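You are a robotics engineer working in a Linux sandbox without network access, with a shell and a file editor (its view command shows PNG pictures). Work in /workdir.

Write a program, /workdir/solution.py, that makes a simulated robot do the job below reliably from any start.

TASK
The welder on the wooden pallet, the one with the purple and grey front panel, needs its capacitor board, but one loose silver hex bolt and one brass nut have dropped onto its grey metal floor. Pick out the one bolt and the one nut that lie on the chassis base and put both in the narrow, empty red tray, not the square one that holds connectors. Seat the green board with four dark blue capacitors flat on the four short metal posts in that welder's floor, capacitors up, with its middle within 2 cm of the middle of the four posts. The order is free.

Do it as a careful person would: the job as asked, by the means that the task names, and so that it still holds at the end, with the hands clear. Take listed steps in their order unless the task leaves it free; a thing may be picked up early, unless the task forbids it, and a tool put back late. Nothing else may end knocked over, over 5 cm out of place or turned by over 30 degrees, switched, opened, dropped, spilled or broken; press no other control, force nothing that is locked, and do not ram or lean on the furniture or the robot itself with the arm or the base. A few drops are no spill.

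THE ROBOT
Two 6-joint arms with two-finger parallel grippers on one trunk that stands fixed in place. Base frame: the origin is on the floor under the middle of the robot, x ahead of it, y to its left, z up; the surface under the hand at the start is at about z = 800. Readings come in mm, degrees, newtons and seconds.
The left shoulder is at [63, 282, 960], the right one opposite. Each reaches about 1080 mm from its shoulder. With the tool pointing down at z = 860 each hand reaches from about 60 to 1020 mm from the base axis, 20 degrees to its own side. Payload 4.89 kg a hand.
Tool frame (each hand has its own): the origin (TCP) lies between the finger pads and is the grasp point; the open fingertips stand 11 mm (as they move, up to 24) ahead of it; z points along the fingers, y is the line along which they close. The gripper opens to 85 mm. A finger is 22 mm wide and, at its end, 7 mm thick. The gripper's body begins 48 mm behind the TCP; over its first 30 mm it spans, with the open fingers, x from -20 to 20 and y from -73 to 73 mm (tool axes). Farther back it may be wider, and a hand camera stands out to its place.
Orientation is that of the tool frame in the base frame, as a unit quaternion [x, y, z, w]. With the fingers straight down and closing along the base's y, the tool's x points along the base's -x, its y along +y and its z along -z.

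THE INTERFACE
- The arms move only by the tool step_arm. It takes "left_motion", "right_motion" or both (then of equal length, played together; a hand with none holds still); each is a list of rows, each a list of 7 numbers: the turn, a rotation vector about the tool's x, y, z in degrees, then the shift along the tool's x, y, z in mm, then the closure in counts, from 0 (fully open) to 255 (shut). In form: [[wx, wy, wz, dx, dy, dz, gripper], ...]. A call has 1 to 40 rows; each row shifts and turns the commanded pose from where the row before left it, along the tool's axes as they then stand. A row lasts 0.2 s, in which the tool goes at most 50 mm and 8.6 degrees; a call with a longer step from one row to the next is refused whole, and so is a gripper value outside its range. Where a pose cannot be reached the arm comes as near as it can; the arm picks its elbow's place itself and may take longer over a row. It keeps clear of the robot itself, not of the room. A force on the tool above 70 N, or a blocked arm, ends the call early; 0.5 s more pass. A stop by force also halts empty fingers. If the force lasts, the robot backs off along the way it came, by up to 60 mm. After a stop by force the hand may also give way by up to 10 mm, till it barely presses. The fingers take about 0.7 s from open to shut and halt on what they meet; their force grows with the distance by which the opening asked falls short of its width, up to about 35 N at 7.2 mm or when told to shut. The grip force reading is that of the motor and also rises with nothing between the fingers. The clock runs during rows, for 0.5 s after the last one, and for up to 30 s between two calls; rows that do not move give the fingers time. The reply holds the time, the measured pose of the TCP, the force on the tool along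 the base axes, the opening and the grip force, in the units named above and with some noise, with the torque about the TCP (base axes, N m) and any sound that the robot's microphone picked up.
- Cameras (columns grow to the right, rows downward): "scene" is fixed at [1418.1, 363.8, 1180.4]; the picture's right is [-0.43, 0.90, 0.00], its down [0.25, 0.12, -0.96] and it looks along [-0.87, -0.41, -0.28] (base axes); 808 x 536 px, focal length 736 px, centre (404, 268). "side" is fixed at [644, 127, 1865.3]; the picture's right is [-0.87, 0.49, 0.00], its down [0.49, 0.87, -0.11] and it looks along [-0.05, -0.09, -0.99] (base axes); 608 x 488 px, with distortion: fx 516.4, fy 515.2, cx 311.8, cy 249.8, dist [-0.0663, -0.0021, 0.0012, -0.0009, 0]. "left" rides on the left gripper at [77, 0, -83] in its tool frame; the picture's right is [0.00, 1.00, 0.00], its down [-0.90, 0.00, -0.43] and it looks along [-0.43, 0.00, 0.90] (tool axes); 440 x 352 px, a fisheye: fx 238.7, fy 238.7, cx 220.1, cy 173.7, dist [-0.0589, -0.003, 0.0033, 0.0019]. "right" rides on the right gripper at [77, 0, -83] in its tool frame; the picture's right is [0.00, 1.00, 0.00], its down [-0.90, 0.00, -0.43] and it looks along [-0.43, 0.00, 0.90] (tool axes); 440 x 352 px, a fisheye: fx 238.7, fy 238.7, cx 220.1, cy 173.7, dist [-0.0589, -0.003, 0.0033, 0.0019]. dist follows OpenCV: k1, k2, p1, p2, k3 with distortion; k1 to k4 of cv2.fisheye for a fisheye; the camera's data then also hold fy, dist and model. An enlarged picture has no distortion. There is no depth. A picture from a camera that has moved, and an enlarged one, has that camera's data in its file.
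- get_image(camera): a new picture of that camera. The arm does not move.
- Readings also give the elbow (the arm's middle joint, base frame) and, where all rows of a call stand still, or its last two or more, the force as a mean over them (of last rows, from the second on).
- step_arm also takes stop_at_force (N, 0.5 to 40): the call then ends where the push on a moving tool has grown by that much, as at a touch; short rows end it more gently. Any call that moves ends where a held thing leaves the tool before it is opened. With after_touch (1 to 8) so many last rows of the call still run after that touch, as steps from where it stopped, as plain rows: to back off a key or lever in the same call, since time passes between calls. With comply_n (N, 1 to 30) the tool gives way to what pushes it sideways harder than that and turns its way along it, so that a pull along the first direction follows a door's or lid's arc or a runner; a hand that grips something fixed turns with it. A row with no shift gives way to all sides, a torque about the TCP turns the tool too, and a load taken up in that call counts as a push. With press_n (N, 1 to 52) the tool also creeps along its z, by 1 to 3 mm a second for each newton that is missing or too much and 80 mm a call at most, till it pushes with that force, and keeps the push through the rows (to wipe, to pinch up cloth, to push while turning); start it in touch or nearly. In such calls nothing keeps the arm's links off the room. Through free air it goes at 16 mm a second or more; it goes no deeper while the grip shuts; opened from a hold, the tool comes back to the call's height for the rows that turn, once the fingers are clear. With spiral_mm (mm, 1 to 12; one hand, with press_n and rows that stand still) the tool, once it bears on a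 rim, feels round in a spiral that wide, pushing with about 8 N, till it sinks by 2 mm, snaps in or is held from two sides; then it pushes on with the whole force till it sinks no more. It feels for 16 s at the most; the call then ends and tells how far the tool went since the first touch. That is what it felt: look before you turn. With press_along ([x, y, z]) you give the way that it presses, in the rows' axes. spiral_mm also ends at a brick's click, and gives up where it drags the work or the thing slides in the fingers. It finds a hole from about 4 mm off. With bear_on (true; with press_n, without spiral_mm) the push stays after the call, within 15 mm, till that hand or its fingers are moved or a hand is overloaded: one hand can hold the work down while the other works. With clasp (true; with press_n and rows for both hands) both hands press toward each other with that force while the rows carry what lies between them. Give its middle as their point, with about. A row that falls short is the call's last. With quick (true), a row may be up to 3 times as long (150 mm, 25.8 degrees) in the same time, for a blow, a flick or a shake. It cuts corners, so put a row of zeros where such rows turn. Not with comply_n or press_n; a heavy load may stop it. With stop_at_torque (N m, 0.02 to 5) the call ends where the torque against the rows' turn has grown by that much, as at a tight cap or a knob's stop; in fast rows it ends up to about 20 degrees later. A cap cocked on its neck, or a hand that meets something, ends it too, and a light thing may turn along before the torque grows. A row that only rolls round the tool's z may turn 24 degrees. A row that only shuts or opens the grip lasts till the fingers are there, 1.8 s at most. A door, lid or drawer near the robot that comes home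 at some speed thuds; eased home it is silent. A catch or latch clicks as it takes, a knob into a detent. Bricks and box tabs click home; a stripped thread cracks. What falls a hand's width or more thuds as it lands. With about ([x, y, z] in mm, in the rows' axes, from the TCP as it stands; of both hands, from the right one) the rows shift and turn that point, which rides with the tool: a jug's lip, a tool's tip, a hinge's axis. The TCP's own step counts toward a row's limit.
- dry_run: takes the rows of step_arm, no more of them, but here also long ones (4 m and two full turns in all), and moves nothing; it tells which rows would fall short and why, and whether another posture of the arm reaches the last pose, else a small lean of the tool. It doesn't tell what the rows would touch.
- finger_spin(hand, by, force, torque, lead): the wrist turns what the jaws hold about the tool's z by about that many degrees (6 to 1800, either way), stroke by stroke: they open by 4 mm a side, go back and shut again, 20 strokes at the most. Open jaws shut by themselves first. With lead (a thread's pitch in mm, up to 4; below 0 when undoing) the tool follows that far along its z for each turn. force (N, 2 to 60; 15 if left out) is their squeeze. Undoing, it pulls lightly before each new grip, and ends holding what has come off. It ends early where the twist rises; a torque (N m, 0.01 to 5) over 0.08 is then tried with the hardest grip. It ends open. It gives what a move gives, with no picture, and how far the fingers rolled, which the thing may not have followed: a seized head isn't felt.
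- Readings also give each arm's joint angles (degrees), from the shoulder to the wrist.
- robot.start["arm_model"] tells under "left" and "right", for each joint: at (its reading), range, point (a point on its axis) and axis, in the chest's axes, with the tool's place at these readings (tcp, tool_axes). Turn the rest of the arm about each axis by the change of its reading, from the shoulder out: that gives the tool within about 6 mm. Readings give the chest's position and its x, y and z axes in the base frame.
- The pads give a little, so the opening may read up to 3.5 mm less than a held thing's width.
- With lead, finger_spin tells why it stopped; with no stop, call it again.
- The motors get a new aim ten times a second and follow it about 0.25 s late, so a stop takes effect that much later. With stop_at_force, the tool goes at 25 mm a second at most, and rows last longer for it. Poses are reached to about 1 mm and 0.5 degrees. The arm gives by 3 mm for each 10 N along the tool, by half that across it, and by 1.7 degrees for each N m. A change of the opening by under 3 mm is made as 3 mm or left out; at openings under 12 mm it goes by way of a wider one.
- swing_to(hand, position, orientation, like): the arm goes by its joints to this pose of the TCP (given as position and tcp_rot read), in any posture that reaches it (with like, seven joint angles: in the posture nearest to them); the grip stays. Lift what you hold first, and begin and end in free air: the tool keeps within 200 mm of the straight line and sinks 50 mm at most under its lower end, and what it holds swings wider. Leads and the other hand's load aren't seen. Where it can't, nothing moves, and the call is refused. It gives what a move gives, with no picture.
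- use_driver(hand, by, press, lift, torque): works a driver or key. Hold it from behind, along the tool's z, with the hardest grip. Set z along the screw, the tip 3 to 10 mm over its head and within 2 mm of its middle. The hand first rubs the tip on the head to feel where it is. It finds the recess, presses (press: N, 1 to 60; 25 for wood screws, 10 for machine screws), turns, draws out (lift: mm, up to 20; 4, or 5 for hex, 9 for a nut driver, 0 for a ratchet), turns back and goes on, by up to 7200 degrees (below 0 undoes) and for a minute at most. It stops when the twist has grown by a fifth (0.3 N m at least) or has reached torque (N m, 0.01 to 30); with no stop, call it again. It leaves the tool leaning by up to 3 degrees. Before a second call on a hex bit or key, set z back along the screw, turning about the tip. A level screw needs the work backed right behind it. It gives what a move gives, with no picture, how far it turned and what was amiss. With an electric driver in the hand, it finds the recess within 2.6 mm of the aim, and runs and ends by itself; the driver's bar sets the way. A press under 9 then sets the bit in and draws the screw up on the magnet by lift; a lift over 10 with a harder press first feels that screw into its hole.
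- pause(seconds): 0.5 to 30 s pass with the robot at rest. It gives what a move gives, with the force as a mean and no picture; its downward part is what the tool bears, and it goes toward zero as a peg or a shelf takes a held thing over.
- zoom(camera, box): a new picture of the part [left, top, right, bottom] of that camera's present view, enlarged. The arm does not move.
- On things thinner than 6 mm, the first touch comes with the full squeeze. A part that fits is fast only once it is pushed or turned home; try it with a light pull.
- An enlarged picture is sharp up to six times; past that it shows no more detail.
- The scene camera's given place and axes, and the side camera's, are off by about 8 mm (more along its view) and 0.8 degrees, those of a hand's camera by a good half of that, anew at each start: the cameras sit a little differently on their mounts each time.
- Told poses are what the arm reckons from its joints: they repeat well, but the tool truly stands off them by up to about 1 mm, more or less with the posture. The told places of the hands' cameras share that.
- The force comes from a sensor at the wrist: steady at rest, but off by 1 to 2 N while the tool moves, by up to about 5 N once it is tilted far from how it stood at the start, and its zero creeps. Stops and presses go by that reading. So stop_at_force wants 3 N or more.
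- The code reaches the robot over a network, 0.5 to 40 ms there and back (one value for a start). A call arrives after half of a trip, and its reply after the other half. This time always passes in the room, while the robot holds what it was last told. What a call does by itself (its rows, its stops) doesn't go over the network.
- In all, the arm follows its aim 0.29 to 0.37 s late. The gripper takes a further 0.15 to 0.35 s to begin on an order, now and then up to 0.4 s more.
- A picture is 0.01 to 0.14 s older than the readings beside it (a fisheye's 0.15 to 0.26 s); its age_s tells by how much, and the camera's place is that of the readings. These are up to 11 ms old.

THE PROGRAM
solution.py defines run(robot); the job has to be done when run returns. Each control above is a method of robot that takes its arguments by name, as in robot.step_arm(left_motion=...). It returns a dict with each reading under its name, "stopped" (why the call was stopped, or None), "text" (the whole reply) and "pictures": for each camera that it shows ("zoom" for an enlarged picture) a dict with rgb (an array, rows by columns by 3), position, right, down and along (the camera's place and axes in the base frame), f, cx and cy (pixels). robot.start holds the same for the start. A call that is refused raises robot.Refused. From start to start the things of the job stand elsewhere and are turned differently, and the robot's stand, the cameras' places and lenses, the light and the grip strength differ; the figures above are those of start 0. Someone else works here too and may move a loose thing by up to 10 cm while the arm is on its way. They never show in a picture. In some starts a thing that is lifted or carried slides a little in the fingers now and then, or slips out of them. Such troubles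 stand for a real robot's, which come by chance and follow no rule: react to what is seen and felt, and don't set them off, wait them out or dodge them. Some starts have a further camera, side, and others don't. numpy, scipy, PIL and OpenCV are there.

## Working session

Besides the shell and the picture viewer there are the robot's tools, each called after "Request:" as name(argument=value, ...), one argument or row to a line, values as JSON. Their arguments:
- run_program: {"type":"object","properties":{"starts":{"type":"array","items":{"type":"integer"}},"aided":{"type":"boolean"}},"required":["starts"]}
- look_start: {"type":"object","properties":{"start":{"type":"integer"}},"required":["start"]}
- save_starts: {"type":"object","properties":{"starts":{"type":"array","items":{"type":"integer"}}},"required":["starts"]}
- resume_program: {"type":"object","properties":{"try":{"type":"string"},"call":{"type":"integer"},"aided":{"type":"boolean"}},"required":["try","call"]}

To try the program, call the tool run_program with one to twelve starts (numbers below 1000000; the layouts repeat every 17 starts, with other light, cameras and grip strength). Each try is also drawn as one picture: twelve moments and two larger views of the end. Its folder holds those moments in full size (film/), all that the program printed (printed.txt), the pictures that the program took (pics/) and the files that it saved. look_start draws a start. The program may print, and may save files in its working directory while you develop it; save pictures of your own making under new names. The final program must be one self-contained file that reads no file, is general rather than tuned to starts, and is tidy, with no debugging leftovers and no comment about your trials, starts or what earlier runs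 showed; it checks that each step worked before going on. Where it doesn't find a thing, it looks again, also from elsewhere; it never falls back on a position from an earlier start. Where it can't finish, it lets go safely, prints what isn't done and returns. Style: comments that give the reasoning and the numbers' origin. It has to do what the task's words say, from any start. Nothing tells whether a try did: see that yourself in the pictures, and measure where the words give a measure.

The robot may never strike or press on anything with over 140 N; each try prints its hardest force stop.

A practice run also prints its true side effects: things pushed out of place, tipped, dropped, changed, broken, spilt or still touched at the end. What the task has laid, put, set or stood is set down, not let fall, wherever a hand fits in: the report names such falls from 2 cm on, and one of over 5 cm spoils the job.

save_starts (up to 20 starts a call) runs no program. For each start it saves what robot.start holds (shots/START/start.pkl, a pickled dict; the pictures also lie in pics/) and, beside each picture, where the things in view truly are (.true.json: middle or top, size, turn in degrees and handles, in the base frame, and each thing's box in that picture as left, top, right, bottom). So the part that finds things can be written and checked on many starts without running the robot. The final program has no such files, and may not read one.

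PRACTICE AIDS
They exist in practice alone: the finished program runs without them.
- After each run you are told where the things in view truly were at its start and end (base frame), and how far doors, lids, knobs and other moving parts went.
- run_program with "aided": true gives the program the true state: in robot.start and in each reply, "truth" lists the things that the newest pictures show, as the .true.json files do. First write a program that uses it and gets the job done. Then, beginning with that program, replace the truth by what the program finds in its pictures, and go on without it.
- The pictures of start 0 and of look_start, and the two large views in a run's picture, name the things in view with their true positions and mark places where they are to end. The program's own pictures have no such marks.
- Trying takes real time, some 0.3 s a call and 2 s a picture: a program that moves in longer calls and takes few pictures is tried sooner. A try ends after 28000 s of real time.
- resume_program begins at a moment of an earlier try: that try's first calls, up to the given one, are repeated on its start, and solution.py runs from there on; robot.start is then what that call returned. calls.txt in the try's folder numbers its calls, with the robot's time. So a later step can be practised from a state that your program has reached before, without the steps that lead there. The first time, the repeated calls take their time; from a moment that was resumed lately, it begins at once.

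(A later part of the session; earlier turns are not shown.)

```bash
cd /workdir/src && ls -la && cat build.sh && wc p1_vision.py p2_motion.py && cat -n p1_vision.py
```

```text
total 116
drwxr-xr-x 2 agent agent  4096 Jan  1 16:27 .
drwxr-xr-x 8 agent agent  4096 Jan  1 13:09 ..
-rwxr-xr-x 1 agent agent   262 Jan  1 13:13 build.sh
-rw-r--r-- 1 agent agent  1690 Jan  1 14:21 exp1.py
-rw-r--r-- 1 agent agent  1797 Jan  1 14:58 exp2.py
-rw-r--r-- 1 agent agent  1015 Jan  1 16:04 exp3.py
-rw-r--r-- 1 agent agent  1311 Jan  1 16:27 exp4.py
-rw-r--r-- 1 agent agent 18516 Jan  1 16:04 p1_vision.py
-rw-r--r-- 1 agent agent 31673 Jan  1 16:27 p2_motion.py
-rw-r--r-- 1 agent agent 29081 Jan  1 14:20 p2_motion.v007.py
-rw-r--r-- 1 agent agent  3232 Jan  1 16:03 trace.py
#!/bin/bash
cd /workdir/src
if [ "$1" = final ]; then cat p1_vision.py p2_motion.py > ../solution.py; else cat p1_vision.py p2_motion.py trace.py > ../solution.py; fi
python3 -c "import ast;ast.parse(open('/workdir/solution.py').read())" && wc -l ../solution.py
  396  2540 18516 p1_vision.py
  656  3896 31673 p2_motion.py
 1052  6436 50189 total
     1	"""Clear the nut and the bolt off the welder's floor into the narrow tray, then seat the capacitor board.
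     2	
     3	Everything is found in the pictures of the hand cameras, by laying models of the things over them. Each
     4	step is checked, and after a setback the thing is looked for again and the step is repeated.
     5	
     6	Lengths are in mm and angles in degrees. The things' sizes were measured in pictures of them.
     7	"""
     8	from collections import namedtuple
     9	
    10	import cv2
    11	import numpy as np
    12	from scipy.ndimage import gaussian_filter1d, maximum_filter1d
    13	from scipy.optimize import least_squares
    14	from scipy.spatial.transform import Rotation
    15	
    16	UP = np.array([0.0, 0.0, 1.0])
    17	
    18	# Heights in the base frame. The pallet is level with the bench's mat.
    19	MAT, TRAY_FLOOR, TRAY_RIM, FLOOR, POST_TOP = 800.0, 804.0, 822.0, 810.0, 820.0
    20	
    21	# The welder's frame lies amid the posts' tops, with y from the front panel to the rear one.
    22	POSTS = np.array([[x, y, 0.0] for x in (-46, 46) for y in (-56, 56)])
    23	
    24	# The board's frame lies in the middle of its underside. CAPS are the middles of the capacitors' grey lids.
    25	BOARD_HALF, BOARD_THICK = np.array([53.0, 63.0]), 1.6
    26	CAPS = np.array([[-6.0, 4.5, 50.5], [-4.1, 37.4, 50.5], [28.6, 4.6, 50.5], [29.6, 38.4, 50.5]])
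    27	CAP_RADIUS, LID_RADIUS = 15.0, 11.1
    28	CLUSTER = CAPS.mean(axis=0)
    29	
    30	# The narrow tray, with x along it, outside and inside its rim. The square tray is as wide as this is long.
    31	TRAY_HALF, TRAY_INSIDE = np.array([60.5, 42.5]), np.array([52.0, 34.0])
    32	
    33	
    34	# ---------------------------------------------------------------- geometry
    35	
    36	def turn(degrees, axis="z"):
    37	    return Rotation.from_euler(axis, degrees, degrees=True).as_matrix()
    38	
    39	
    40	def wrap(degrees, period=360.0):
    41	    return (degrees + period / 2) % period - period / 2
    42	
    43	
    44	def at_height(point, z):
    45	    return np.array([point[0], point[1], z], float)
    46	
    47	
    48	def circles(centres, radius, count):
    49	    """Points on level circles round the centres, and their outward normals."""
    50	    a = np.arange(count) * 2 * np.pi / count
    51	    normals = np.tile(np.column_stack([np.cos(a), np.sin(a), 0 * a]), (len(centres), 1))
    52	    return np.repeat(centres, count, axis=0) + radius * normals, normals
    53	
    54	
    55	class Pose:
    56	    """A rigid placement, x -> p + R x."""
    57	
    58	    def __init__(self, p=(0, 0, 0), R=np.eye(3)):
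    59	        self.p, self.R = np.array(p, float), R
    60	
    61	    def __call__(self, points):
    62	        return self.p + np.asarray(points, float) @ self.R.T
    63	
    64	    def __mul__(self, other):
    65	        return Pose(self(other.p), self.R @ other.R)
    66	
    67	    def inverse(self):
    68	        return Pose(-self.R.T @ self.p, self.R.T)
    69	
    70	    def shifted(self, by):
    71	        return Pose(self.p + by, self.R)
    72	
    73	    def nudged(self, x):
    74	        """Shifted by x[:3] and turned about its own origin by the rotation vector x[3:]."""
    75	        return Pose(self.p + x[:3], Rotation.from_rotvec(x[3:], degrees=True).as_matrix() @ self.R)
    76	
    77	    def pitched(self, degrees, about):
    78	        """Turned about its own y axis through the point about, which is given in its own frame."""
    79	        return self * Pose(about, turn(degrees, "y")) * Pose(-np.asarray(about))
    80	
    81	    def steps_to(self, other, mm, degrees):
    82	        """Evenly spaced poses up to the other one, at most that far apart."""
    83	        shift, w = other.p - self.p, Rotation.from_matrix(other.R @ self.R.T).as_rotvec(degrees=True)
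    84	        count = int(max(np.linalg.norm(shift) / mm, np.linalg.norm(w) / degrees)) + 1
    85	        return [self.nudged(np.append(shift, w) * (k + 1) / count) for k in range(count)]
    86	
    87	    def gap(self, other):
    88	        return np.linalg.norm(self.p - other.p)
    89	
    90	    def covers(self, points, half):
    91	        """Whether the points lie within the rectangle with these half sides, as seen along z."""
    92	        return (np.abs(self.inverse()(points)[..., :2]) < half).all(axis=-1)
    93	
    94	    @property
    95	    def yaw(self):
    96	        return np.degrees(np.arctan2(-self.R[0, 1], self.R[1, 1]))
    97	
    98	    @property
    99	    def tilt(self):
   100	        return np.degrees(np.arccos(np.clip(self.R[2, 2], -1, 1)))
   101	
   102	
   103	# ---------------------------------------------------------------- pictures
   104	
   105	def told_camera(picture):
   106	    return Pose(picture["position"], np.column_stack([picture[k] for k in ("right", "down", "along")]))
   107	
   108	
   109	class View:
   110	    """A fisheye picture or an undistorted enlargement, with its camera's pose (x right, y down, z ahead)."""
   111	
   112	    def __init__(self, picture, camera):
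   113	        self.lens, self.camera = picture, camera
   114	        self.rgb = np.asarray(picture["rgb"], np.float32)
   115	
   116	    def pixels(self, points):
   117	        x, y, z = np.moveaxis(self.camera.inverse()(points), -1, 0)
   118	        lens, r = self.lens, np.maximum(np.hypot(x, y), 1e-9)
   119	        angle = np.minimum(np.arctan2(r, z), 1.4)
   120	        if lens.get("model") == "fisheye":
   121	            radius = angle * (1 + sum(k * angle ** (2 * i + 2) for i, k in enumerate(lens["dist"])))
   122	        else:
   123	            radius = np.tan(angle)
   124	        return np.stack([lens["cx"] + lens["f"] * radius * x / r,
   125	                         lens["cy"] + lens.get("fy", lens["f"]) * radius * y / r], axis=-1)
   126	
   127	    def colours(self, points):
   128	        # The lens data count from a pixel's corner, OpenCV from its middle.
   129	        uv = (self.pixels(points) - 0.5).astype(np.float32)
   130	        return cv2.remap(self.rgb, uv[..., 0], uv[..., 1], cv2.INTER_LINEAR, borderMode=cv2.BORDER_REPLICATE)
   131	
   132	    def shows(self, points):
   133	        uv = self.pixels(points)
   134	        return ((uv > 2) & (uv < np.array(self.rgb.shape[1::-1]) - 2)).all(axis=-1)
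   135	
   136	
   137	class Chart:
   138	    """A view redrawn to scale on the x-y plane of a frame: rows run along x, columns along y."""
   139	
   140	    def __init__(self, view, frame, half, step):
   141	        self.view, self.frame, self.step = view, frame, step
   142	        nx, ny = (np.broadcast_to(half, 2) / step).astype(int)
   143	        x, y = np.mgrid[-nx:nx + 1, -ny:ny + 1] * step
   144	        self.points = frame(np.stack([x, y, 0 * x], axis=-1))
   145	        self.seen = view.shows(self.points)
   146	        self.rgb = view.colours(self.points)
   147	
   148	    def best(self, score):
   149	        cell = np.unravel_index(np.argmax(score), score.shape)
   150	        return score[cell], self.points[cell]
   151	
   152	
   153	def logs(rgb):
   154	    """Log red, green and blue, which shade and exposure only shift. The 25 damps the grain of dark places."""
   155	    return np.moveaxis(np.log(rgb + 25), -1, 0)
   156	
   157	
   158	def tones(rgb):
   159	    """Brightness and two colour differences. These are the smaller by about 3, so they are scaled up."""
   160	    r, g, b = logs(rgb)
   161	    return np.stack([(r + g + b) / 3, 3 * (r - g), 3 * (b - (r + g) / 2)], axis=-1)
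   162	
   163	
   164	def find_pattern(chart, score, pattern, yaws):
   165	    """The geometric mean of the score at a pattern's four points, and the pose at which it is highest."""
   166	    # Widening the peaks by 1.3 mm lets the pattern be a little out of scale; rounding them keeps it centred.
   167	    disc = cv2.getStructuringElement(cv2.MORPH_ELLIPSE, (2 * round(1.3 / chart.step) + 1,) * 2)
   168	    score = cv2.GaussianBlur(cv2.dilate(np.float32(np.maximum(score, 0)), disc), (0, 0), 0.7 / chart.step)
   169	    score = np.sqrt(score) * chart.seen
   170	    n = int(np.linalg.norm(pattern, axis=1).max() / chart.step) + 2
   171	    padded, (h, w) = np.pad(score, n), score.shape
   172	    found = []
   173	    for yaw in yaws:
   174	        cells = np.round(pattern @ turn(yaw).T / chart.step).astype(int) + n
   175	        value, point = chart.best(np.prod([padded[i:i + h, j:j + w] for i, j, _ in cells], axis=0))
   176	        found.append((np.sqrt(value), Pose(point, chart.frame.R @ turn(yaw))))
   177	    return max(found, key=lambda f: f[0])
   178	
   179	
   180	# ---------------------------------------------------------------- finding the posts
   181	
   182	def find_posts(view, guess, spread, yaws, step):
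   183	    """The welder's frame, or None. A post's top is a dark bore with a bright ring, 3.3 mm out, all round."""
   184	    chart = Chart(view, guess, np.add(spread, 75), step)
   185	    grey = cv2.GaussianBlur(tones(chart.rgb)[..., 0], (0, 0), 0.6 / step)
   186	    ring = [cv2.warpAffine(grey, np.array([[1, 0, x], [0, 1, y]]), grey.shape[::-1])
   187	            for x, y, _ in circles(np.zeros((1, 3)), 3.3 / step, 12)[0]]
   188	    # The second darkest place of the ring counts, so edges and stripes score nothing. Four posts reach
   189	    # 0.3 to 0.8, chance patterns of other holes and screws 0.2 at most.
   190	    value, pose = find_pattern(chart, np.sort(ring, axis=0)[1] - grey, POSTS, yaws)
   191	    return pose if value > 0.24 else None
   192	
   193	
   194	# ---------------------------------------------------------------- finding the board
   195	
   196	def find_lids(view, guess, spread, step=0.7):
   197	    """The board's pose as its four grey lids in their blue sleeves give it: right but for quarter turns."""
   198	    chart = Chart(view, guess * Pose(CLUSTER), np.add(spread, 45), step)
   199	    n = int(CAP_RADIUS / step)
   200	    r = np.hypot(*np.mgrid[-n:n + 1, -n:n + 1]) * step
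   201	    sleeve, lid = (r > LID_RADIUS) & (r < CAP_RADIUS - 0.5), (r > LID_RADIUS - 3) & (r <= LID_RADIUS)
   202	    score = cv2.filter2D(tones(chart.rgb)[..., 2], -1, sleeve / sleeve.sum() - lid / lid.sum())
   203	    return find_pattern(chart, score, CAPS - CLUSTER, range(-45, 45, 3))[1] * Pose(-CLUSTER)
   204	
   205	
   206	def board_contour(eye):
   207	    """Points and normals of the lids' rims, and of the board's edge where the capacitors don't hide it."""
   208	    points, normals = [list(a) for a in circles(CAPS, LID_RADIUS, 24)]
   209	    for normal in np.array([[1.0, 0, 0], [-1, 0, 0], [0, 1, 0], [0, -1, 0]]):
   210	        along = np.cross(UP, normal)
   211	        out, length = np.abs(normal[:2]) @ BOARD_HALF, np.abs(along[:2]) @ BOARD_HALF
   212	        for s in np.arange(2 - length, length - 1, 2.5):
   213	            p = out * normal + s * along + BOARD_THICK * UP
   214	            ray = p + np.linspace(0, CLUSTER[2], 9)[:, None] * (eye - p) / (eye - p)[2]
   215	            if np.linalg.norm(ray[:, None, :2] - CAPS[:, :2], axis=-1).min() > CAP_RADIUS + 2:
   216	                points.append(p)
   217	                normals.append(normal)
   218	    return np.array(points), np.array(normals)
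   219	
   220	
   221	def find_edges(view, pose, contour, reach):
   222	    """The contour's points that have an edge within reach, and the planes through the camera and those edges."""
   223	    points, normals = contour
   224	    step = 0.1
   225	    offsets = np.arange(-reach - 1, reach + 1 + step / 2, step)
   226	    p, n = pose(points), normals @ pose.R.T
   227	    along = np.cross(pose.R[:, 2], n)
   228	    line = p[:, None] + offsets[:, None] * n[:, None]
   229	    profile = tones(sum(view.colours(line + s * along[:, None]) for s in (-0.4, 0, 0.4)) / 3)
   230	    slope = np.linalg.norm(gaussian_filter1d(profile, 0.3 / step, axis=1, order=1), axis=-1) / step
   231	    # Of two like edges the nearer one wins. A slope under 0.05 a mm is grain.
   232	    pick = np.argmax(slope * np.clip(1.5 - np.abs(offsets) / reach, 0, 1), axis=1)
   233	    rows = np.arange(len(p))
   234	    good = (slope[rows, pick] > 0.05) & (np.abs(offsets[pick]) < reach) & view.shows(p)
   235	    planes = np.cross(line[rows, pick] - view.camera.p, along)
   236	    return points[good], (planes / np.linalg.norm(planes, axis=1, keepdims=True))[good] @ view.camera.R
   237	
   238	
   239	def misses(camera, pose, edges):
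   240	    """By how many mm the model's points miss their edges."""
   241	    points, planes = edges
   242	    return np.sum(camera.inverse()(pose(points)) * planes, axis=1)
   243	
   244	
   245	Sight = namedtuple("Sight", "pose share edges camera")
   246	
   247	
   248	def fit_board(view, pose):
   249	    """Draw the board's contour onto the picture's edges. The share of it that then fits tells if it is right."""
   250	    for reach, may_tilt in ((5, 0), (4, 1), (2.5, 1), (1.5, 1), (1, 1)):
   251	        free = np.array([1, 1, 1, may_tilt, may_tilt, 1])
   252	        contour = board_contour(pose.inverse()(view.camera.p))
   253	        edges = find_edges(view, pose, contour, reach)
   254	        pose = pose.nudged(free * least_squares(
   255	            lambda x: np.append(misses(view.camera, pose.nudged(free * x), edges), 0.03 * x),
   256	            np.zeros(6), loss="cauchy", f_scale=0.15 * reach).x)
   257	    edges = find_edges(view, pose, contour, 2.5)
   258	    close = np.abs(misses(view.camera, pose, edges)) < 0.5
   259	    return Sight(pose, close.sum() / len(contour[0]), (edges[0][close], edges[1][close]), view.camera)
   260	
   261	
   262	def find_board(view, guess, spread):
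   263	    """A sight of the board, or None. It is tried at the guess's tilt, then tipped ever more about x and y."""
   264	    tips = [np.eye(3)] + [turn(sign * angle, axis) for angle in (7, 14, 21) for axis in "yx" for sign in (-1, 1)]
   265	    for tip in tips:
   266	        lids = find_lids(view, guess * Pose(CLUSTER, tip) * Pose(-CLUSTER), spread)
   267	        for quarter in (0, 90, 180, 270):
   268	            sight = fit_board(view, lids * Pose(CLUSTER, turn(quarter)) * Pose(-CLUSTER))
   269	            # The right pose fits with 0.75 to 1 of the contour, a wrong one with the lids alone, about 0.5.
   270	            if sight.share > 0.68:
   271	                return sight
   272	    return None
   273	
   274	
   275	def solve_mount(sights):
   276	    """How the camera sits off its told mount, and the board's pose, from sights of the level board."""
   277	    start = Pose(at_height(sights[0].pose.p, MAT), turn(sights[0].pose.yaw))
   278	    # What the sights leave open is held by the mount's stated errors, about 4 mm and 0.4 degrees.
   279	    spread = np.array([4, 4, 4, 0.4, 0.4, 0.4])
   280	
   281	    def poses(x):
   282	        return Pose().nudged(x[:6]), start.nudged(np.r_[x[6:9], 0, 0, x[9]])
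   283	
   284	    def errors(x):
   285	        error, board = poses(x)
   286	        return np.concatenate([misses(s.camera * error, board, s.edges) for s in sights] + [x[:6] / spread])
   287	
   288	    return poses(least_squares(errors, np.zeros(10)).x)
   289	
   290	
   291	# ---------------------------------------------------------------- finding the nut, the bolt and the tray
   292	
   293	def brass(rgb):
   294	    r, g, b = logs(rgb)
   295	    return np.clip(np.minimum(r, g) - b, 0.1, 0.35)
   296	
   297	
   298	def red(rgb):
   299	    r, g, _ = logs(rgb)
   300	    return np.clip(r - g, 0.05, 0.3)
   301	
   302	
   303	def shine(rgb):
   304	    return logs(rgb)[2]
   305	
   306	
   307	def tint(rgb):
   308	    """Steel is bluer than the greenish floor by about 0.06. Brightness stands in where a glint washes that out."""
   309	    _, g, b = logs(rgb)
   310	    return 8 * (b - g) + 0.7 * b
   311	
   312	
   313	def steel(rgb):
   314	    """High for a bright and faintly blue colour, unlike that of the mat, wood, tray or capacitors."""
   315	    r, _, b = logs(rgb)
   316	    return 0.2 * b - 0.6 * np.minimum(np.abs(b - r - 0.2), 0.5)
   317	
   318	
   319	def prism(radius, sides, start, end):
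   320	    return circles(np.array([[0, 0, start], [0, 0, end]]), radius, sides)[0]
   321	
   322	
   323	def on_bolt(solid):
   324	    """From axes along the bolt to level ones. It rests on tip and flange, so it climbs by 11 degrees."""
   325	    return solid @ turn(90 - 11, "y").T
   326	
   327	
   328	def strip(width, start, end, height):
   329	    """A flat strip along the bolt, that high over its axis."""
   330	    return on_bolt(np.array([[-height, y, z] for y in (-width / 2, width / 2) for z in (start, end)]))
   331	
   332	
   333	# A shape is convex solids, painted from far to near with the shade that they have in one channel of the picture. It
   334	# repeats after period degrees, has its origin that height over its ground and is searched in cells of that
   335	# size. The least score lies between what the thing reaches and what anything else does.
   336	Shape = namedtuple("Shape", "name channel solids period height cell least")
   337	NUT = Shape("nut", brass, [(prism(7.5, 6, -3.25, 3.25), 1)], 60, 3.25, 0.5, 0.4)
   338	# The bolt's origin is its flange's middle. What faces up is its brightest: the shank's ridge, the head's top.
   339	SHANK, FLANGE, HEAD = [on_bolt(prism(r, 12, *ends)) for r, *ends in ((3, -15, 0), (6.5, -0.6, 0.6), (5.4, 0.6, 4.8))]
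   340	SHADOW = on_bolt(prism(3.7, 12, -15.5, 0)) - 0.7 * UP
   341	GLINTS = [(strip(3.4, -15, -0.6, 3), 1), (strip(6, 0.6, 5, 5), 1.2)]
   342	# On the light metal floor it is told by its shading or, if its head faces the camera, by its tint.
   343	BOLT = Shape("bolt", shine, [(SHADOW, -0.5), (FLANGE, -0.4), *GLINTS], 360, 6.4, 0.5, 0.65)
   344	TINTED_BOLT = BOLT._replace(channel=tint, solids=[(SHANK, 1), (FLANGE, 1), (HEAD, 1)])
   345	# On all other grounds it is bright all over.
   346	BRIGHT_BOLT = BOLT._replace(channel=steel, solids=[(SHANK, 0.9), (FLANGE, 0.7), (HEAD, 0.7), *GLINTS])
   347	TRAY_CORNERS = np.array([[x, y, 0] for x in (-1, 1) for y in (-1, 1)]) * np.append(TRAY_HALF - 15, 0)
   348	TRAY = Shape("narrow tray", red, [(circles(TRAY_CORNERS, 15, 16)[0], 1)], 180, TRAY_RIM - MAT, 2.0, 0.72)
   349	
   350	
   351	def sketch(shape, pose, eye, step):
   352	    """How the shape looks from the eye, cast on the level of its origin, and the cells that it covers."""
   353	    n = int(48 * shape.cell / step)
   354	    shade, covered = np.zeros((2, 2 * n + 1, 2 * n + 1), np.float32)
   355	    for solid, value in sorted(shape.solids, key=lambda s: -np.linalg.norm(pose(s[0].mean(axis=0)) - eye)):
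   356	        p = pose(solid)
   357	        p = eye + (p - eye) * (pose.p[2] - eye[2]) / (p[:, 2:] - eye[2]) - pose.p
   358	        hull = cv2.convexHull(np.int32(16 * (p[:, 1::-1] / step + n)))
   359	        cv2.fillConvexPoly(shade, hull, value, shift=4)
   360	        cv2.fillConvexPoly(covered, hull, 1, shift=4)
   361	    return cv2.GaussianBlur(shade, (0, 0), shape.cell / step), covered > 0
   362	
   363	
   364	def match(chart, shape, yaws, allowed):
   365	    """The best normalised correlation of the shape and 7 cells round it with the chart, and its pose."""
   366	    image = cv2.GaussianBlur(shape.channel(chart.rgb), (0, 0), 0.8 * shape.cell / chart.step)
   367	    found = []
   368	    for yaw in yaws:
   369	        shade, covered = sketch(shape, Pose(chart.frame.p, turn(yaw)), chart.view.camera.p, chart.step)
   370	        window = np.float32(cv2.distanceTransform(np.uint8(~covered), cv2.DIST_L2, 3) * chart.step < 7 * shape.cell)
   371	        window /= window.sum()
   372	        shade = shade - np.sum(shade * window)
   373	        shade /= np.sqrt(np.sum(shade ** 2 * window))
   374	        variance = cv2.filter2D(image ** 2, -1, window) - cv2.filter2D(image, -1, window) ** 2
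   375	        # The 0.05 keeps faint stains of the right form from scoring.
   376	        score = cv2.filter2D(image, -1, shade * window) / np.sqrt(np.abs(variance) + 0.05 ** 2)
   377	        value, point = chart.best(score * allowed * chart.seen)
   378	        found.append((value, Pose(point, turn(yaw))))
   379	    return max(found, key=lambda f: f[0])
   380	
   381	
   382	def find_shape(view, shape, ground, spread, allowed=lambda points: True):
   383	    """Search within spread of a point of the shape's ground, coarsely, then finely.
   384	
   385	    Gives the best score as a multiple of the least that will do, and the pose.
   386	    """
   387	    frame = Pose(ground + shape.height * UP)
   388	    chart = Chart(view, frame, np.add(spread, 50 * shape.cell), shape.cell)
   389	    within = frame.covers(chart.points, spread) & allowed(chart.points)
   390	    if not within.any():
   391	        return 0, None
   392	    _, pose = match(chart, shape, range(0, shape.period, 10), within)
   393	    chart = Chart(view, Pose(pose.p), 56 * shape.cell, shape.cell / 2)
   394	    within = pose.covers(chart.points, 8 * shape.cell) & allowed(chart.points)
   395	    value, pose = match(chart, shape, pose.yaw + np.arange(-10, 11, 2.5), within)
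   396	    return value / shape.least, pose
```

```bash
cd /workdir/src && cat -n p2_motion.py | sed -n 1,340p
```

```text
     1	
     2	# ---------------------------------------------------------------- the hand
     3	
     4	# The arm is nearly 0.4 s late, so two still rows let it arrive.
     5	ARRIVE = [[0] * 6] * 2
     6	
     7	
     8	class Setback(Exception):
     9	    """A step didn't work and may be tried again."""
    10	
    11	
    12	class Failure(Exception):
    13	    """A step didn't work, and more tries wouldn't help."""
    14	
    15	
    16	def tool(yaw, lean):
    17	    """Fingers down and closing across the heading yaw, with wrist and camera leaning back against it."""
    18	    return turn(yaw) @ turn(-lean, "y") @ np.diag([-1.0, 1.0, -1.0])
    19	
    20	
    21	def lowest_edge(opening):
    22	    """The fingertips' edge on the camera's side, in the tool's frame: the lowest of a leaning hand.
    23	
    24	    The fingers are 22 wide. They swing on 57.5 mm links, from 11 ahead of the TCP when open to 24 when shut.
    25	    """
    26	    return np.array([11, 0, np.sqrt(57.5 ** 2 - (opening / 2 - 5.6) ** 2) - 33])
    27	
    28	
    29	def hand_on(point, R, opening):
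    30	    """The tool's pose that puts the fingertips' lowest edge on the point."""
    31	    return Pose(point - R @ lowest_edge(opening), R)
    32	
    33	
    34	def drawn_back(pose, z):
    35	    """The pose drawn back along its fingers until the TCP is at least that high. This keeps it in reach."""
    36	    return pose.shifted(pose.R[:, 2] * max(z - pose.p[2], 0) / pose.R[2, 2])
    37	
    38	
    39	class Hand:
    40	    def __init__(self, robot, side):
    41	        self.robot, self.side = robot, side
    42	        self.sign = 1 if side == "left" else -1
    43	        # Where the first two joints' axes cross, from the arm's model.
    44	        self.base = np.array([60.0, 420.0 * self.sign, 960.0])
    45	        self.lens = robot.start["pictures"][side]
    46	        self.closure, self.calibrated = 0, False
    47	        self.read(robot.start)
    48	        self.mount = self.pose.inverse() * told_camera(self.lens)
    49	
    50	    def read(self, reply):
    51	        R = Rotation.from_quat(reply[self.side + "_tcp_rot"]).as_matrix()
    52	        self.pose, self.width = Pose(reply[self.side + "_position"], R), reply[self.side + "_grip_width"]
    53	
    54	    @property
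    55	    def holding(self):
    56	        return self.closure == 255 and self.width > 3
    57	
    58	    @property
    59	    def tips(self):
    60	        return self.pose(lowest_edge(self.width))
    61	
    62	    def heading(self, point):
    63	        """The yaw at which leaning adds most to the reach: the wrist's offset puts it 7 degrees outward."""
    64	        x, y, _ = point - self.base
    65	        return np.degrees(np.arctan2(y, x)) + 7 * self.sign
    66	
    67	    def wrist(self, pose):
    68	        """The wrist's three corners from the hand to the forearm, 242, 100 and 133.5 apart in the arm's model."""
    69	        first = pose.p - 242 * pose.R[:, 2]
    70	        x, y, _ = first - self.base
    71	        swing = np.arctan2(y, x) + self.sign * np.arcsin(133.5 / max(np.hypot(x, y), 134))
    72	        across = np.array([-np.sin(swing), np.cos(swing), 0])
    73	        link = np.cross(pose.R[:, 2], across)
    74	        second = first - 100 * link / np.linalg.norm(link)
    75	        return first, second, second - across * ((second - self.base) @ across)
    76	
    77	    def reaches(self, pose):
    78	        """Whether upper arm and forearm, 817 long, span to the pose with a little bend left."""
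    79	        return np.linalg.norm(self.wrist(pose)[2] - self.base) < 802
    80	
    81	    def intrusion(self, pose, opening, boxes):
    82	        """How deep the hand would reach into the boxes (frame, low corner, high corner); below 0 if it is clear.
    83	
    84	        Balls (x, y, z, radius) stand for the fingers and their links, the body, the camera and the wrist.
    85	        """
    86	        y, tip = opening / 2, lowest_edge(opening)[2]
    87	        finger = [(x, y + 3.5, tip - 3.5, 4) for x in (-7.5, 0, 7.5)] + [(0, y + 8, 0, 13), (0, y + 12, -40, 20)]
    88	        body = [(0, 0, -100, 45), (0, 0, -170, 45), (77, 0, -90, 30)]
    89	        balls = np.vstack([finger, np.multiply(finger, (1, -1, 1, 1)), body])
    90	        first, second, third = self.wrist(pose)
    91	        centres = np.vstack([pose(balls[:, :3]), first, second, (second + third) / 2, third])
    92	        # The forearm's end juts out by 67 round the third corner. It gets 8 to spare, as a touch there isn't felt.
    93	        radii = np.append(balls[:, 3], [50, 50, 50, 75])
    94	        depths = []
    95	        for frame, low, high in boxes:
    96	            local = frame.inverse()(centres)
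    97	            depths.append(radii - np.linalg.norm(local - np.clip(local, low, high), axis=1))
    98	        return np.max(depths)
    99	
   100	    def step(self, rows, **options):
   101	        """Play the rows, 40 a call, and tell why they were stopped, if they were."""
   102	        rows = [[float(v) for v in row] + [self.closure] for row in rows]
   103	        for first in range(0, len(rows), 40):
   104	            reply = self.robot.step_arm(**{self.side + "_motion": rows[first:first + 40]}, **options)
   105	            self.read(reply)
   106	            if reply["stopped"]:
   107	                return reply["stopped"]
   108	        return None
   109	
   110	    def rows(self, way, mm):
   111	        rows, last = [], self.pose
   112	        for goal in way:
   113	            for pose in last.steps_to(goal, mm, 7):
   114	                change = last.inverse() * pose
   115	                rows.append([*Rotation.from_matrix(change.R).as_rotvec(degrees=True), *change.p])
   116	                last = pose
   117	        return rows
   118	
   119	    def move(self, *way, mm=35):
   120	        """Go through the poses at mm a row."""
   121	        stopped = self.step(self.rows(way, mm) + ARRIVE)
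   122	        if not stopped and self.pose.gap(way[-1]) > 2.5:
   123	            # Rows count from the commanded pose, so a hand that had been pushed off it ends that far off.
   124	            stopped = self.step(self.rows(way[-1:], mm) + ARRIVE)
   125	        if stopped:
   126	            # If the fingers have lost their thing, the opening tells so only when they have shut.
   127	            self.step(ARRIVE * 3)
   128	        if stopped or self.pose.gap(way[-1]) > 5:
   129	            raise Setback(stopped or "the arm fell short")
   130	
   131	    def feel(self, goal, force, mm=1.5):
   132	        """Creep toward the pose; True if the hand met something on the way."""
   133	        touched = self.step(self.rows([goal], mm), stop_at_force=force)
   134	        self.step(ARRIVE)
   135	        return bool(touched)
   136	
   137	    def jaws(self, opening):
   138	        # The opening shrinks from 85 by a third of a mm for each count.
   139	        self.closure = int(np.clip(round((85 - opening) * 3), 0, 255))
   140	        self.step([[0] * 6])
   141	
   142	    def look(self, point=None, half=None):
   143	        """The whole picture, or an enlargement that takes in half mm round the point."""
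   144	        camera = self.pose * self.mount
   145	        if point is None:
   146	            return View(self.robot.get_image(camera=self.side)["pictures"][self.side], camera)
   147	        size = self.lens["f"] * min(np.arctan(half / np.linalg.norm(point - camera.p)), 0.6)
   148	        middle = np.clip(View(self.lens, camera).pixels(point), size, np.array(self.lens["rgb"].shape[1::-1]) - size)
   149	        box = [int(v) for v in (*(middle - size), *(middle + size))]
   150	        return View(self.robot.zoom(camera=self.side, box=box)["pictures"]["zoom"], camera)
   151	
   152	    def facing(self, point, R, distance):
   153	        """The tool's pose at which the camera looks straight at the point from that far."""
   154	        return Pose(point - R @ self.mount((0, 0, distance)), R)
   155	
   156	
   157	# ---------------------------------------------------------------- the job
   158	
   159	# What is carried passes 2 cm over rims, lips and posts, and has only 4 cm to fall if it slips.
   160	CARRY = MAT + 42
   161	# With its TCP this high an empty hand clears all but the welder's panels, the seated board included.
   162	CRUISE = 925.0
   163	# The welder is open toward the robot. The hand goes in and out through a gate this far along its x.
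   164	GATE = -190.0
   165	# The hand leans toward the robot by 10 degrees at least, which keeps the wrist short of the welder's
   166	# panels, and by more as the reach needs. Past 26 the camera would come down among the things on the bench.
   167	LEANS = range(10, 27)
   168	# How often a step is tried before the program gives it up.
   169	TRIES = 8
   170	
   171	# What stands in the hand's way round the welder, as low and high corners in its frame.
   172	WELDER = [((-62, -220, -20), (65, -125, 192)),  # front panel and its terminals
   173	          ((15, -220, 175), (80, -80, 240)),  # wires at its top
   174	          ((-62, 100, -20), (65, 170, 192)),  # breaker, fan and rear panel
   175	          ((-63, -160, -20), (-56, 140, 2)), ((56, -160, -20), (63, 140, 2)),  # the floor's lips
   176	          ((-164, -60, -20), (-84, 20, 2)),  # dish of screws
   177	          ((-195, -600, -20), (-65, -120, 25)), ((-195, 110, -20), (-65, 600, 25)),  # air tools and leads
   178	          *[(post - (4.5, 4.5, 10), post + (4.5, 4.5, 0)) for post in POSTS]]
   179	FLOOR_HALF = np.array([53.0, 102.0])
   180	
   181	# Openings that leave 10 mm on each side of a part: both are 13 across, and the bolt is 21 long.
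   182	OPEN_ACROSS, OPEN_ALONG = 33, 41
   183	LIFT = 1.5
   184	# The board is held by the sides of its capacitors, 63 across. At this depth the open fingertips still
   185	# stay over the relay beside them, which is 22 high.
   186	BOARD_GRIP = at_height(CLUSTER, 41)
   187	
   188	
   189	class Job:
   190	    def __init__(self, robot):
   191	        self.right, self.left = Hand(robot, "right"), Hand(robot, "left")
   192	        self.hand = self.left
   193	        self.welder = self.board = self.tray = self.last_place = None
   194	        self.tried, self.removed, self.done = [], set(), set()
   195	
   196	    # ------------------------------------------------------------ getting about
   197	
   198	    def in_welder(self, pose):
   199	        """Whether a hand there is among the panels, which with their wires stand up to 240 over the posts."""
   200	        if self.welder is None:
   201	            return False
   202	        x, _, z = self.welder.inverse()(pose.p)
   203	        return x > GATE + 20 and z < 265
   204	
   205	    def at_gate(self, pose):
   206	        return pose.shifted(self.welder.R[:, 0] * (GATE - self.welder.inverse()(pose.p)[0]))
   207	
   208	    def travel(self, goal):
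   209	        """Take the empty hand to the goal, over the things on the bench and through the welder's gate."""
   210	        way = [drawn_back(self.hand.pose, CRUISE), drawn_back(goal, CRUISE)]
   211	        inside = [pose for pose in way if self.in_welder(pose)]
   212	        if len(inside) == 1:
   213	            way.insert(1, self.at_gate(inside[0]))
   214	        self.hand.move(*way, goal)
   215	
   216	    def raise_hand(self):
   217	        """Go to a place high over this arm's half of the bench, from where it may go anywhere up there."""
   218	        self.travel(Pose((480, 220 * self.hand.sign, 1150), tool(0, 0)))
   219	
   220	    def use(self, hand):
   221	        """One arm at a time is over the bench; the other waits beside its shoulder."""
   222	        if hand is not self.hand:
   223	            self.raise_hand()
   224	            self.hand.move(Pose((330, 620 * self.hand.sign, 1180), tool(30 * self.hand.sign, 0)))
   225	            self.hand = hand
   226	            self.raise_hand()
   227	
   228	    def obstacles(self, tray=True):
   229	        boxes = [(self.welder, low, high) for low, high in WELDER]
   230	        boxes.append((self.board, np.append(-BOARD_HALF, 0), np.append(BOARD_HALF, CLUSTER[2])))
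   231	        if tray:
   232	            boxes.append((self.tray, np.append(-TRAY_HALF, -TRAY.height), np.append(TRAY_HALF, 0)))
   233	        return boxes
   234	
   235	    def plan(self, hand, choices, tray=True):
   236	        """The best of the choices (cost, point of the ground to grip over, yaw, opening) as pose and opening, or None.
   237	
   238	        The hand must reach the pose, also 50 higher, and stay out of things. A degree of lean costs 1, and
   239	        each mm that the hand comes nearer than 3 to something costs 20.
   240	        """
   241	        boxes, plans = self.obstacles(tray), []
   242	        for cost, point, yaw, opening in choices:
   243	            for lean in LEANS[::2]:
   244	                # A part is widest about 5 over the pads' lowest corner; that place shall lie on the corner's bisector.
   245	                short = turn(yaw) @ (5 / np.tan(np.radians(45 + lean)), 0, 0)
   246	                pose = hand_on(point - short, tool(yaw, lean), opening)
   247	                if hand.reaches(pose) and hand.reaches(pose.shifted(50 * UP)):
   248	                    depth = hand.intrusion(pose, opening, boxes)
   249	                    if depth < 2:
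   250	                        plans.append((cost + lean + 20 * max(depth + 3, 0), pose, opening))
   251	        return min(plans, key=lambda plan: plan[0])[1:] if plans else None
   252	
   253	    def stand_over(self, point, swing=0):
   254	        """Go to where the camera has a good view of the point; the welder is looked into from its open side."""
   255	        hand = self.hand
   256	        pose = hand.facing(point, tool(np.clip(hand.heading(point), -45, 45) + swing, 5), 260)
   257	        if self.in_welder(pose):
   258	            pose = self.welder * Pose((-100, -swing / 2, 150), tool(swing / 2, 8))
   259	        while not hand.reaches(pose):
   260	            pose = pose.shifted(turn(hand.heading(pose.p)) @ (-20, 0, 0))
   261	        if hand.pose.gap(pose) > 5:
   262	            self.travel(pose)
   263	
   264	    def let_go(self):
   265	        """Lower what the hand holds till it stands, open a little, draw the hand back and open it wide."""
   266	        hand = self.hand
   267	        if hand.holding:
   268	            hand.feel(hand.pose.shifted((MAT - 5 - hand.tips[2]) * UP), 4.5)
   269	            hand.jaws(hand.width + 12)
   270	        self.last_place = hand.tips
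   271	        hand.move(drawn_back(hand.pose, CRUISE), mm=12)
   272	        hand.jaws(85)
   273	
   274	    def persist(self, step, *args):
   275	        """Repeat a step until it reports that it is done. After a setback the hand first gets free."""
   276	        free = True
   277	        for _ in range(TRIES):
   278	            try:
   279	                if not free:
   280	                    self.let_go()
   281	                    free = True
   282	                if step(*args):
   283	                    return
   284	            except Setback as setback:
   285	                print("setback:", setback)
   286	                free = False
   287	        raise Failure(f"{TRIES} tries weren't enough")
   288	
   289	    # ------------------------------------------------------------ looking round
   290	
   291	    def bench_views(self):
   292	        """Views down on the bench: of its middle, which takes in nearly all, then of other parts of it."""
   293	        for x, y in ((470, 80), (400, -150), (400, 300), (600, 0)):
   294	            self.travel(Pose((x, y, 1170), tool(0, -2)))
   295	            yield self.hand.look(), np.array([x - 20, y, MAT])
   296	
   297	    def locate_board(self):
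   298	        """Look where the board was last, at the height of the mat and of the posts, then all over the bench."""
   299	        if self.board:
   300	            self.stand_over(at_height(self.board.p, MAT))
   301	            view = self.hand.look(at_height(self.board.p, POST_TOP), 150)
   302	            for z in sorted((MAT, POST_TOP), key=lambda z: abs(z - self.ground(self.board.p)[2] - 5)):
   303	                sight = find_board(view, Pose(at_height(self.board.p, z), turn(self.board.yaw)), 110)
   304	                if sight:
   305	                    self.board = sight.pose
   306	                    return
   307	        for view, middle in self.bench_views():
   308	            guess = find_lids(view, Pose(middle), (300, 450), step=1.4)
   309	            sight = find_board(self.hand.look(guess(CLUSTER / 2), 110), guess, 20)
   310	            if sight:
   311	                self.board = sight.pose
   312	                return
   313	        raise Setback("the board isn't to be seen")
   314	
   315	    def locate_tray(self):
   316	        for view, middle in self.bench_views():
   317	            score, tray = find_shape(view, TRAY, middle, (300, 500))
   318	            if score > 1:
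   319	                self.note_tray(tray)
   320	                return
   321	        raise Setback("the narrow tray isn't to be seen")
   322	
   323	    def note_tray(self, tray):
   324	        """Keep the tray's ends named as before, so that each part keeps its own end."""
   325	        former = self.tray.yaw if self.tray else 0
   326	        self.tray = Pose(tray.p, turn(former + wrap(tray.yaw - former, 180)))
   327	
   328	    def survey(self):
   329	        """Others work here too, so the loose things are looked for anew before each errand."""
   330	        self.locate_board()
   331	        self.locate_tray()
   332	        return True
   333	
   334	    def calibrate(self):
   335	        """Measure the camera's true mount: seen from three sides, the board must turn out in one place."""
   336	        hand = self.hand
   337	        self.locate_board()
   338	        sights = []
   339	        for yaw, lean, distance in ((-70, -10, 230), (0, 15, 230), (70, -10, 230), (0, 0, 280)):
   340	            self.travel(hand.facing(self.board.p, tool(yaw, lean), distance))
```

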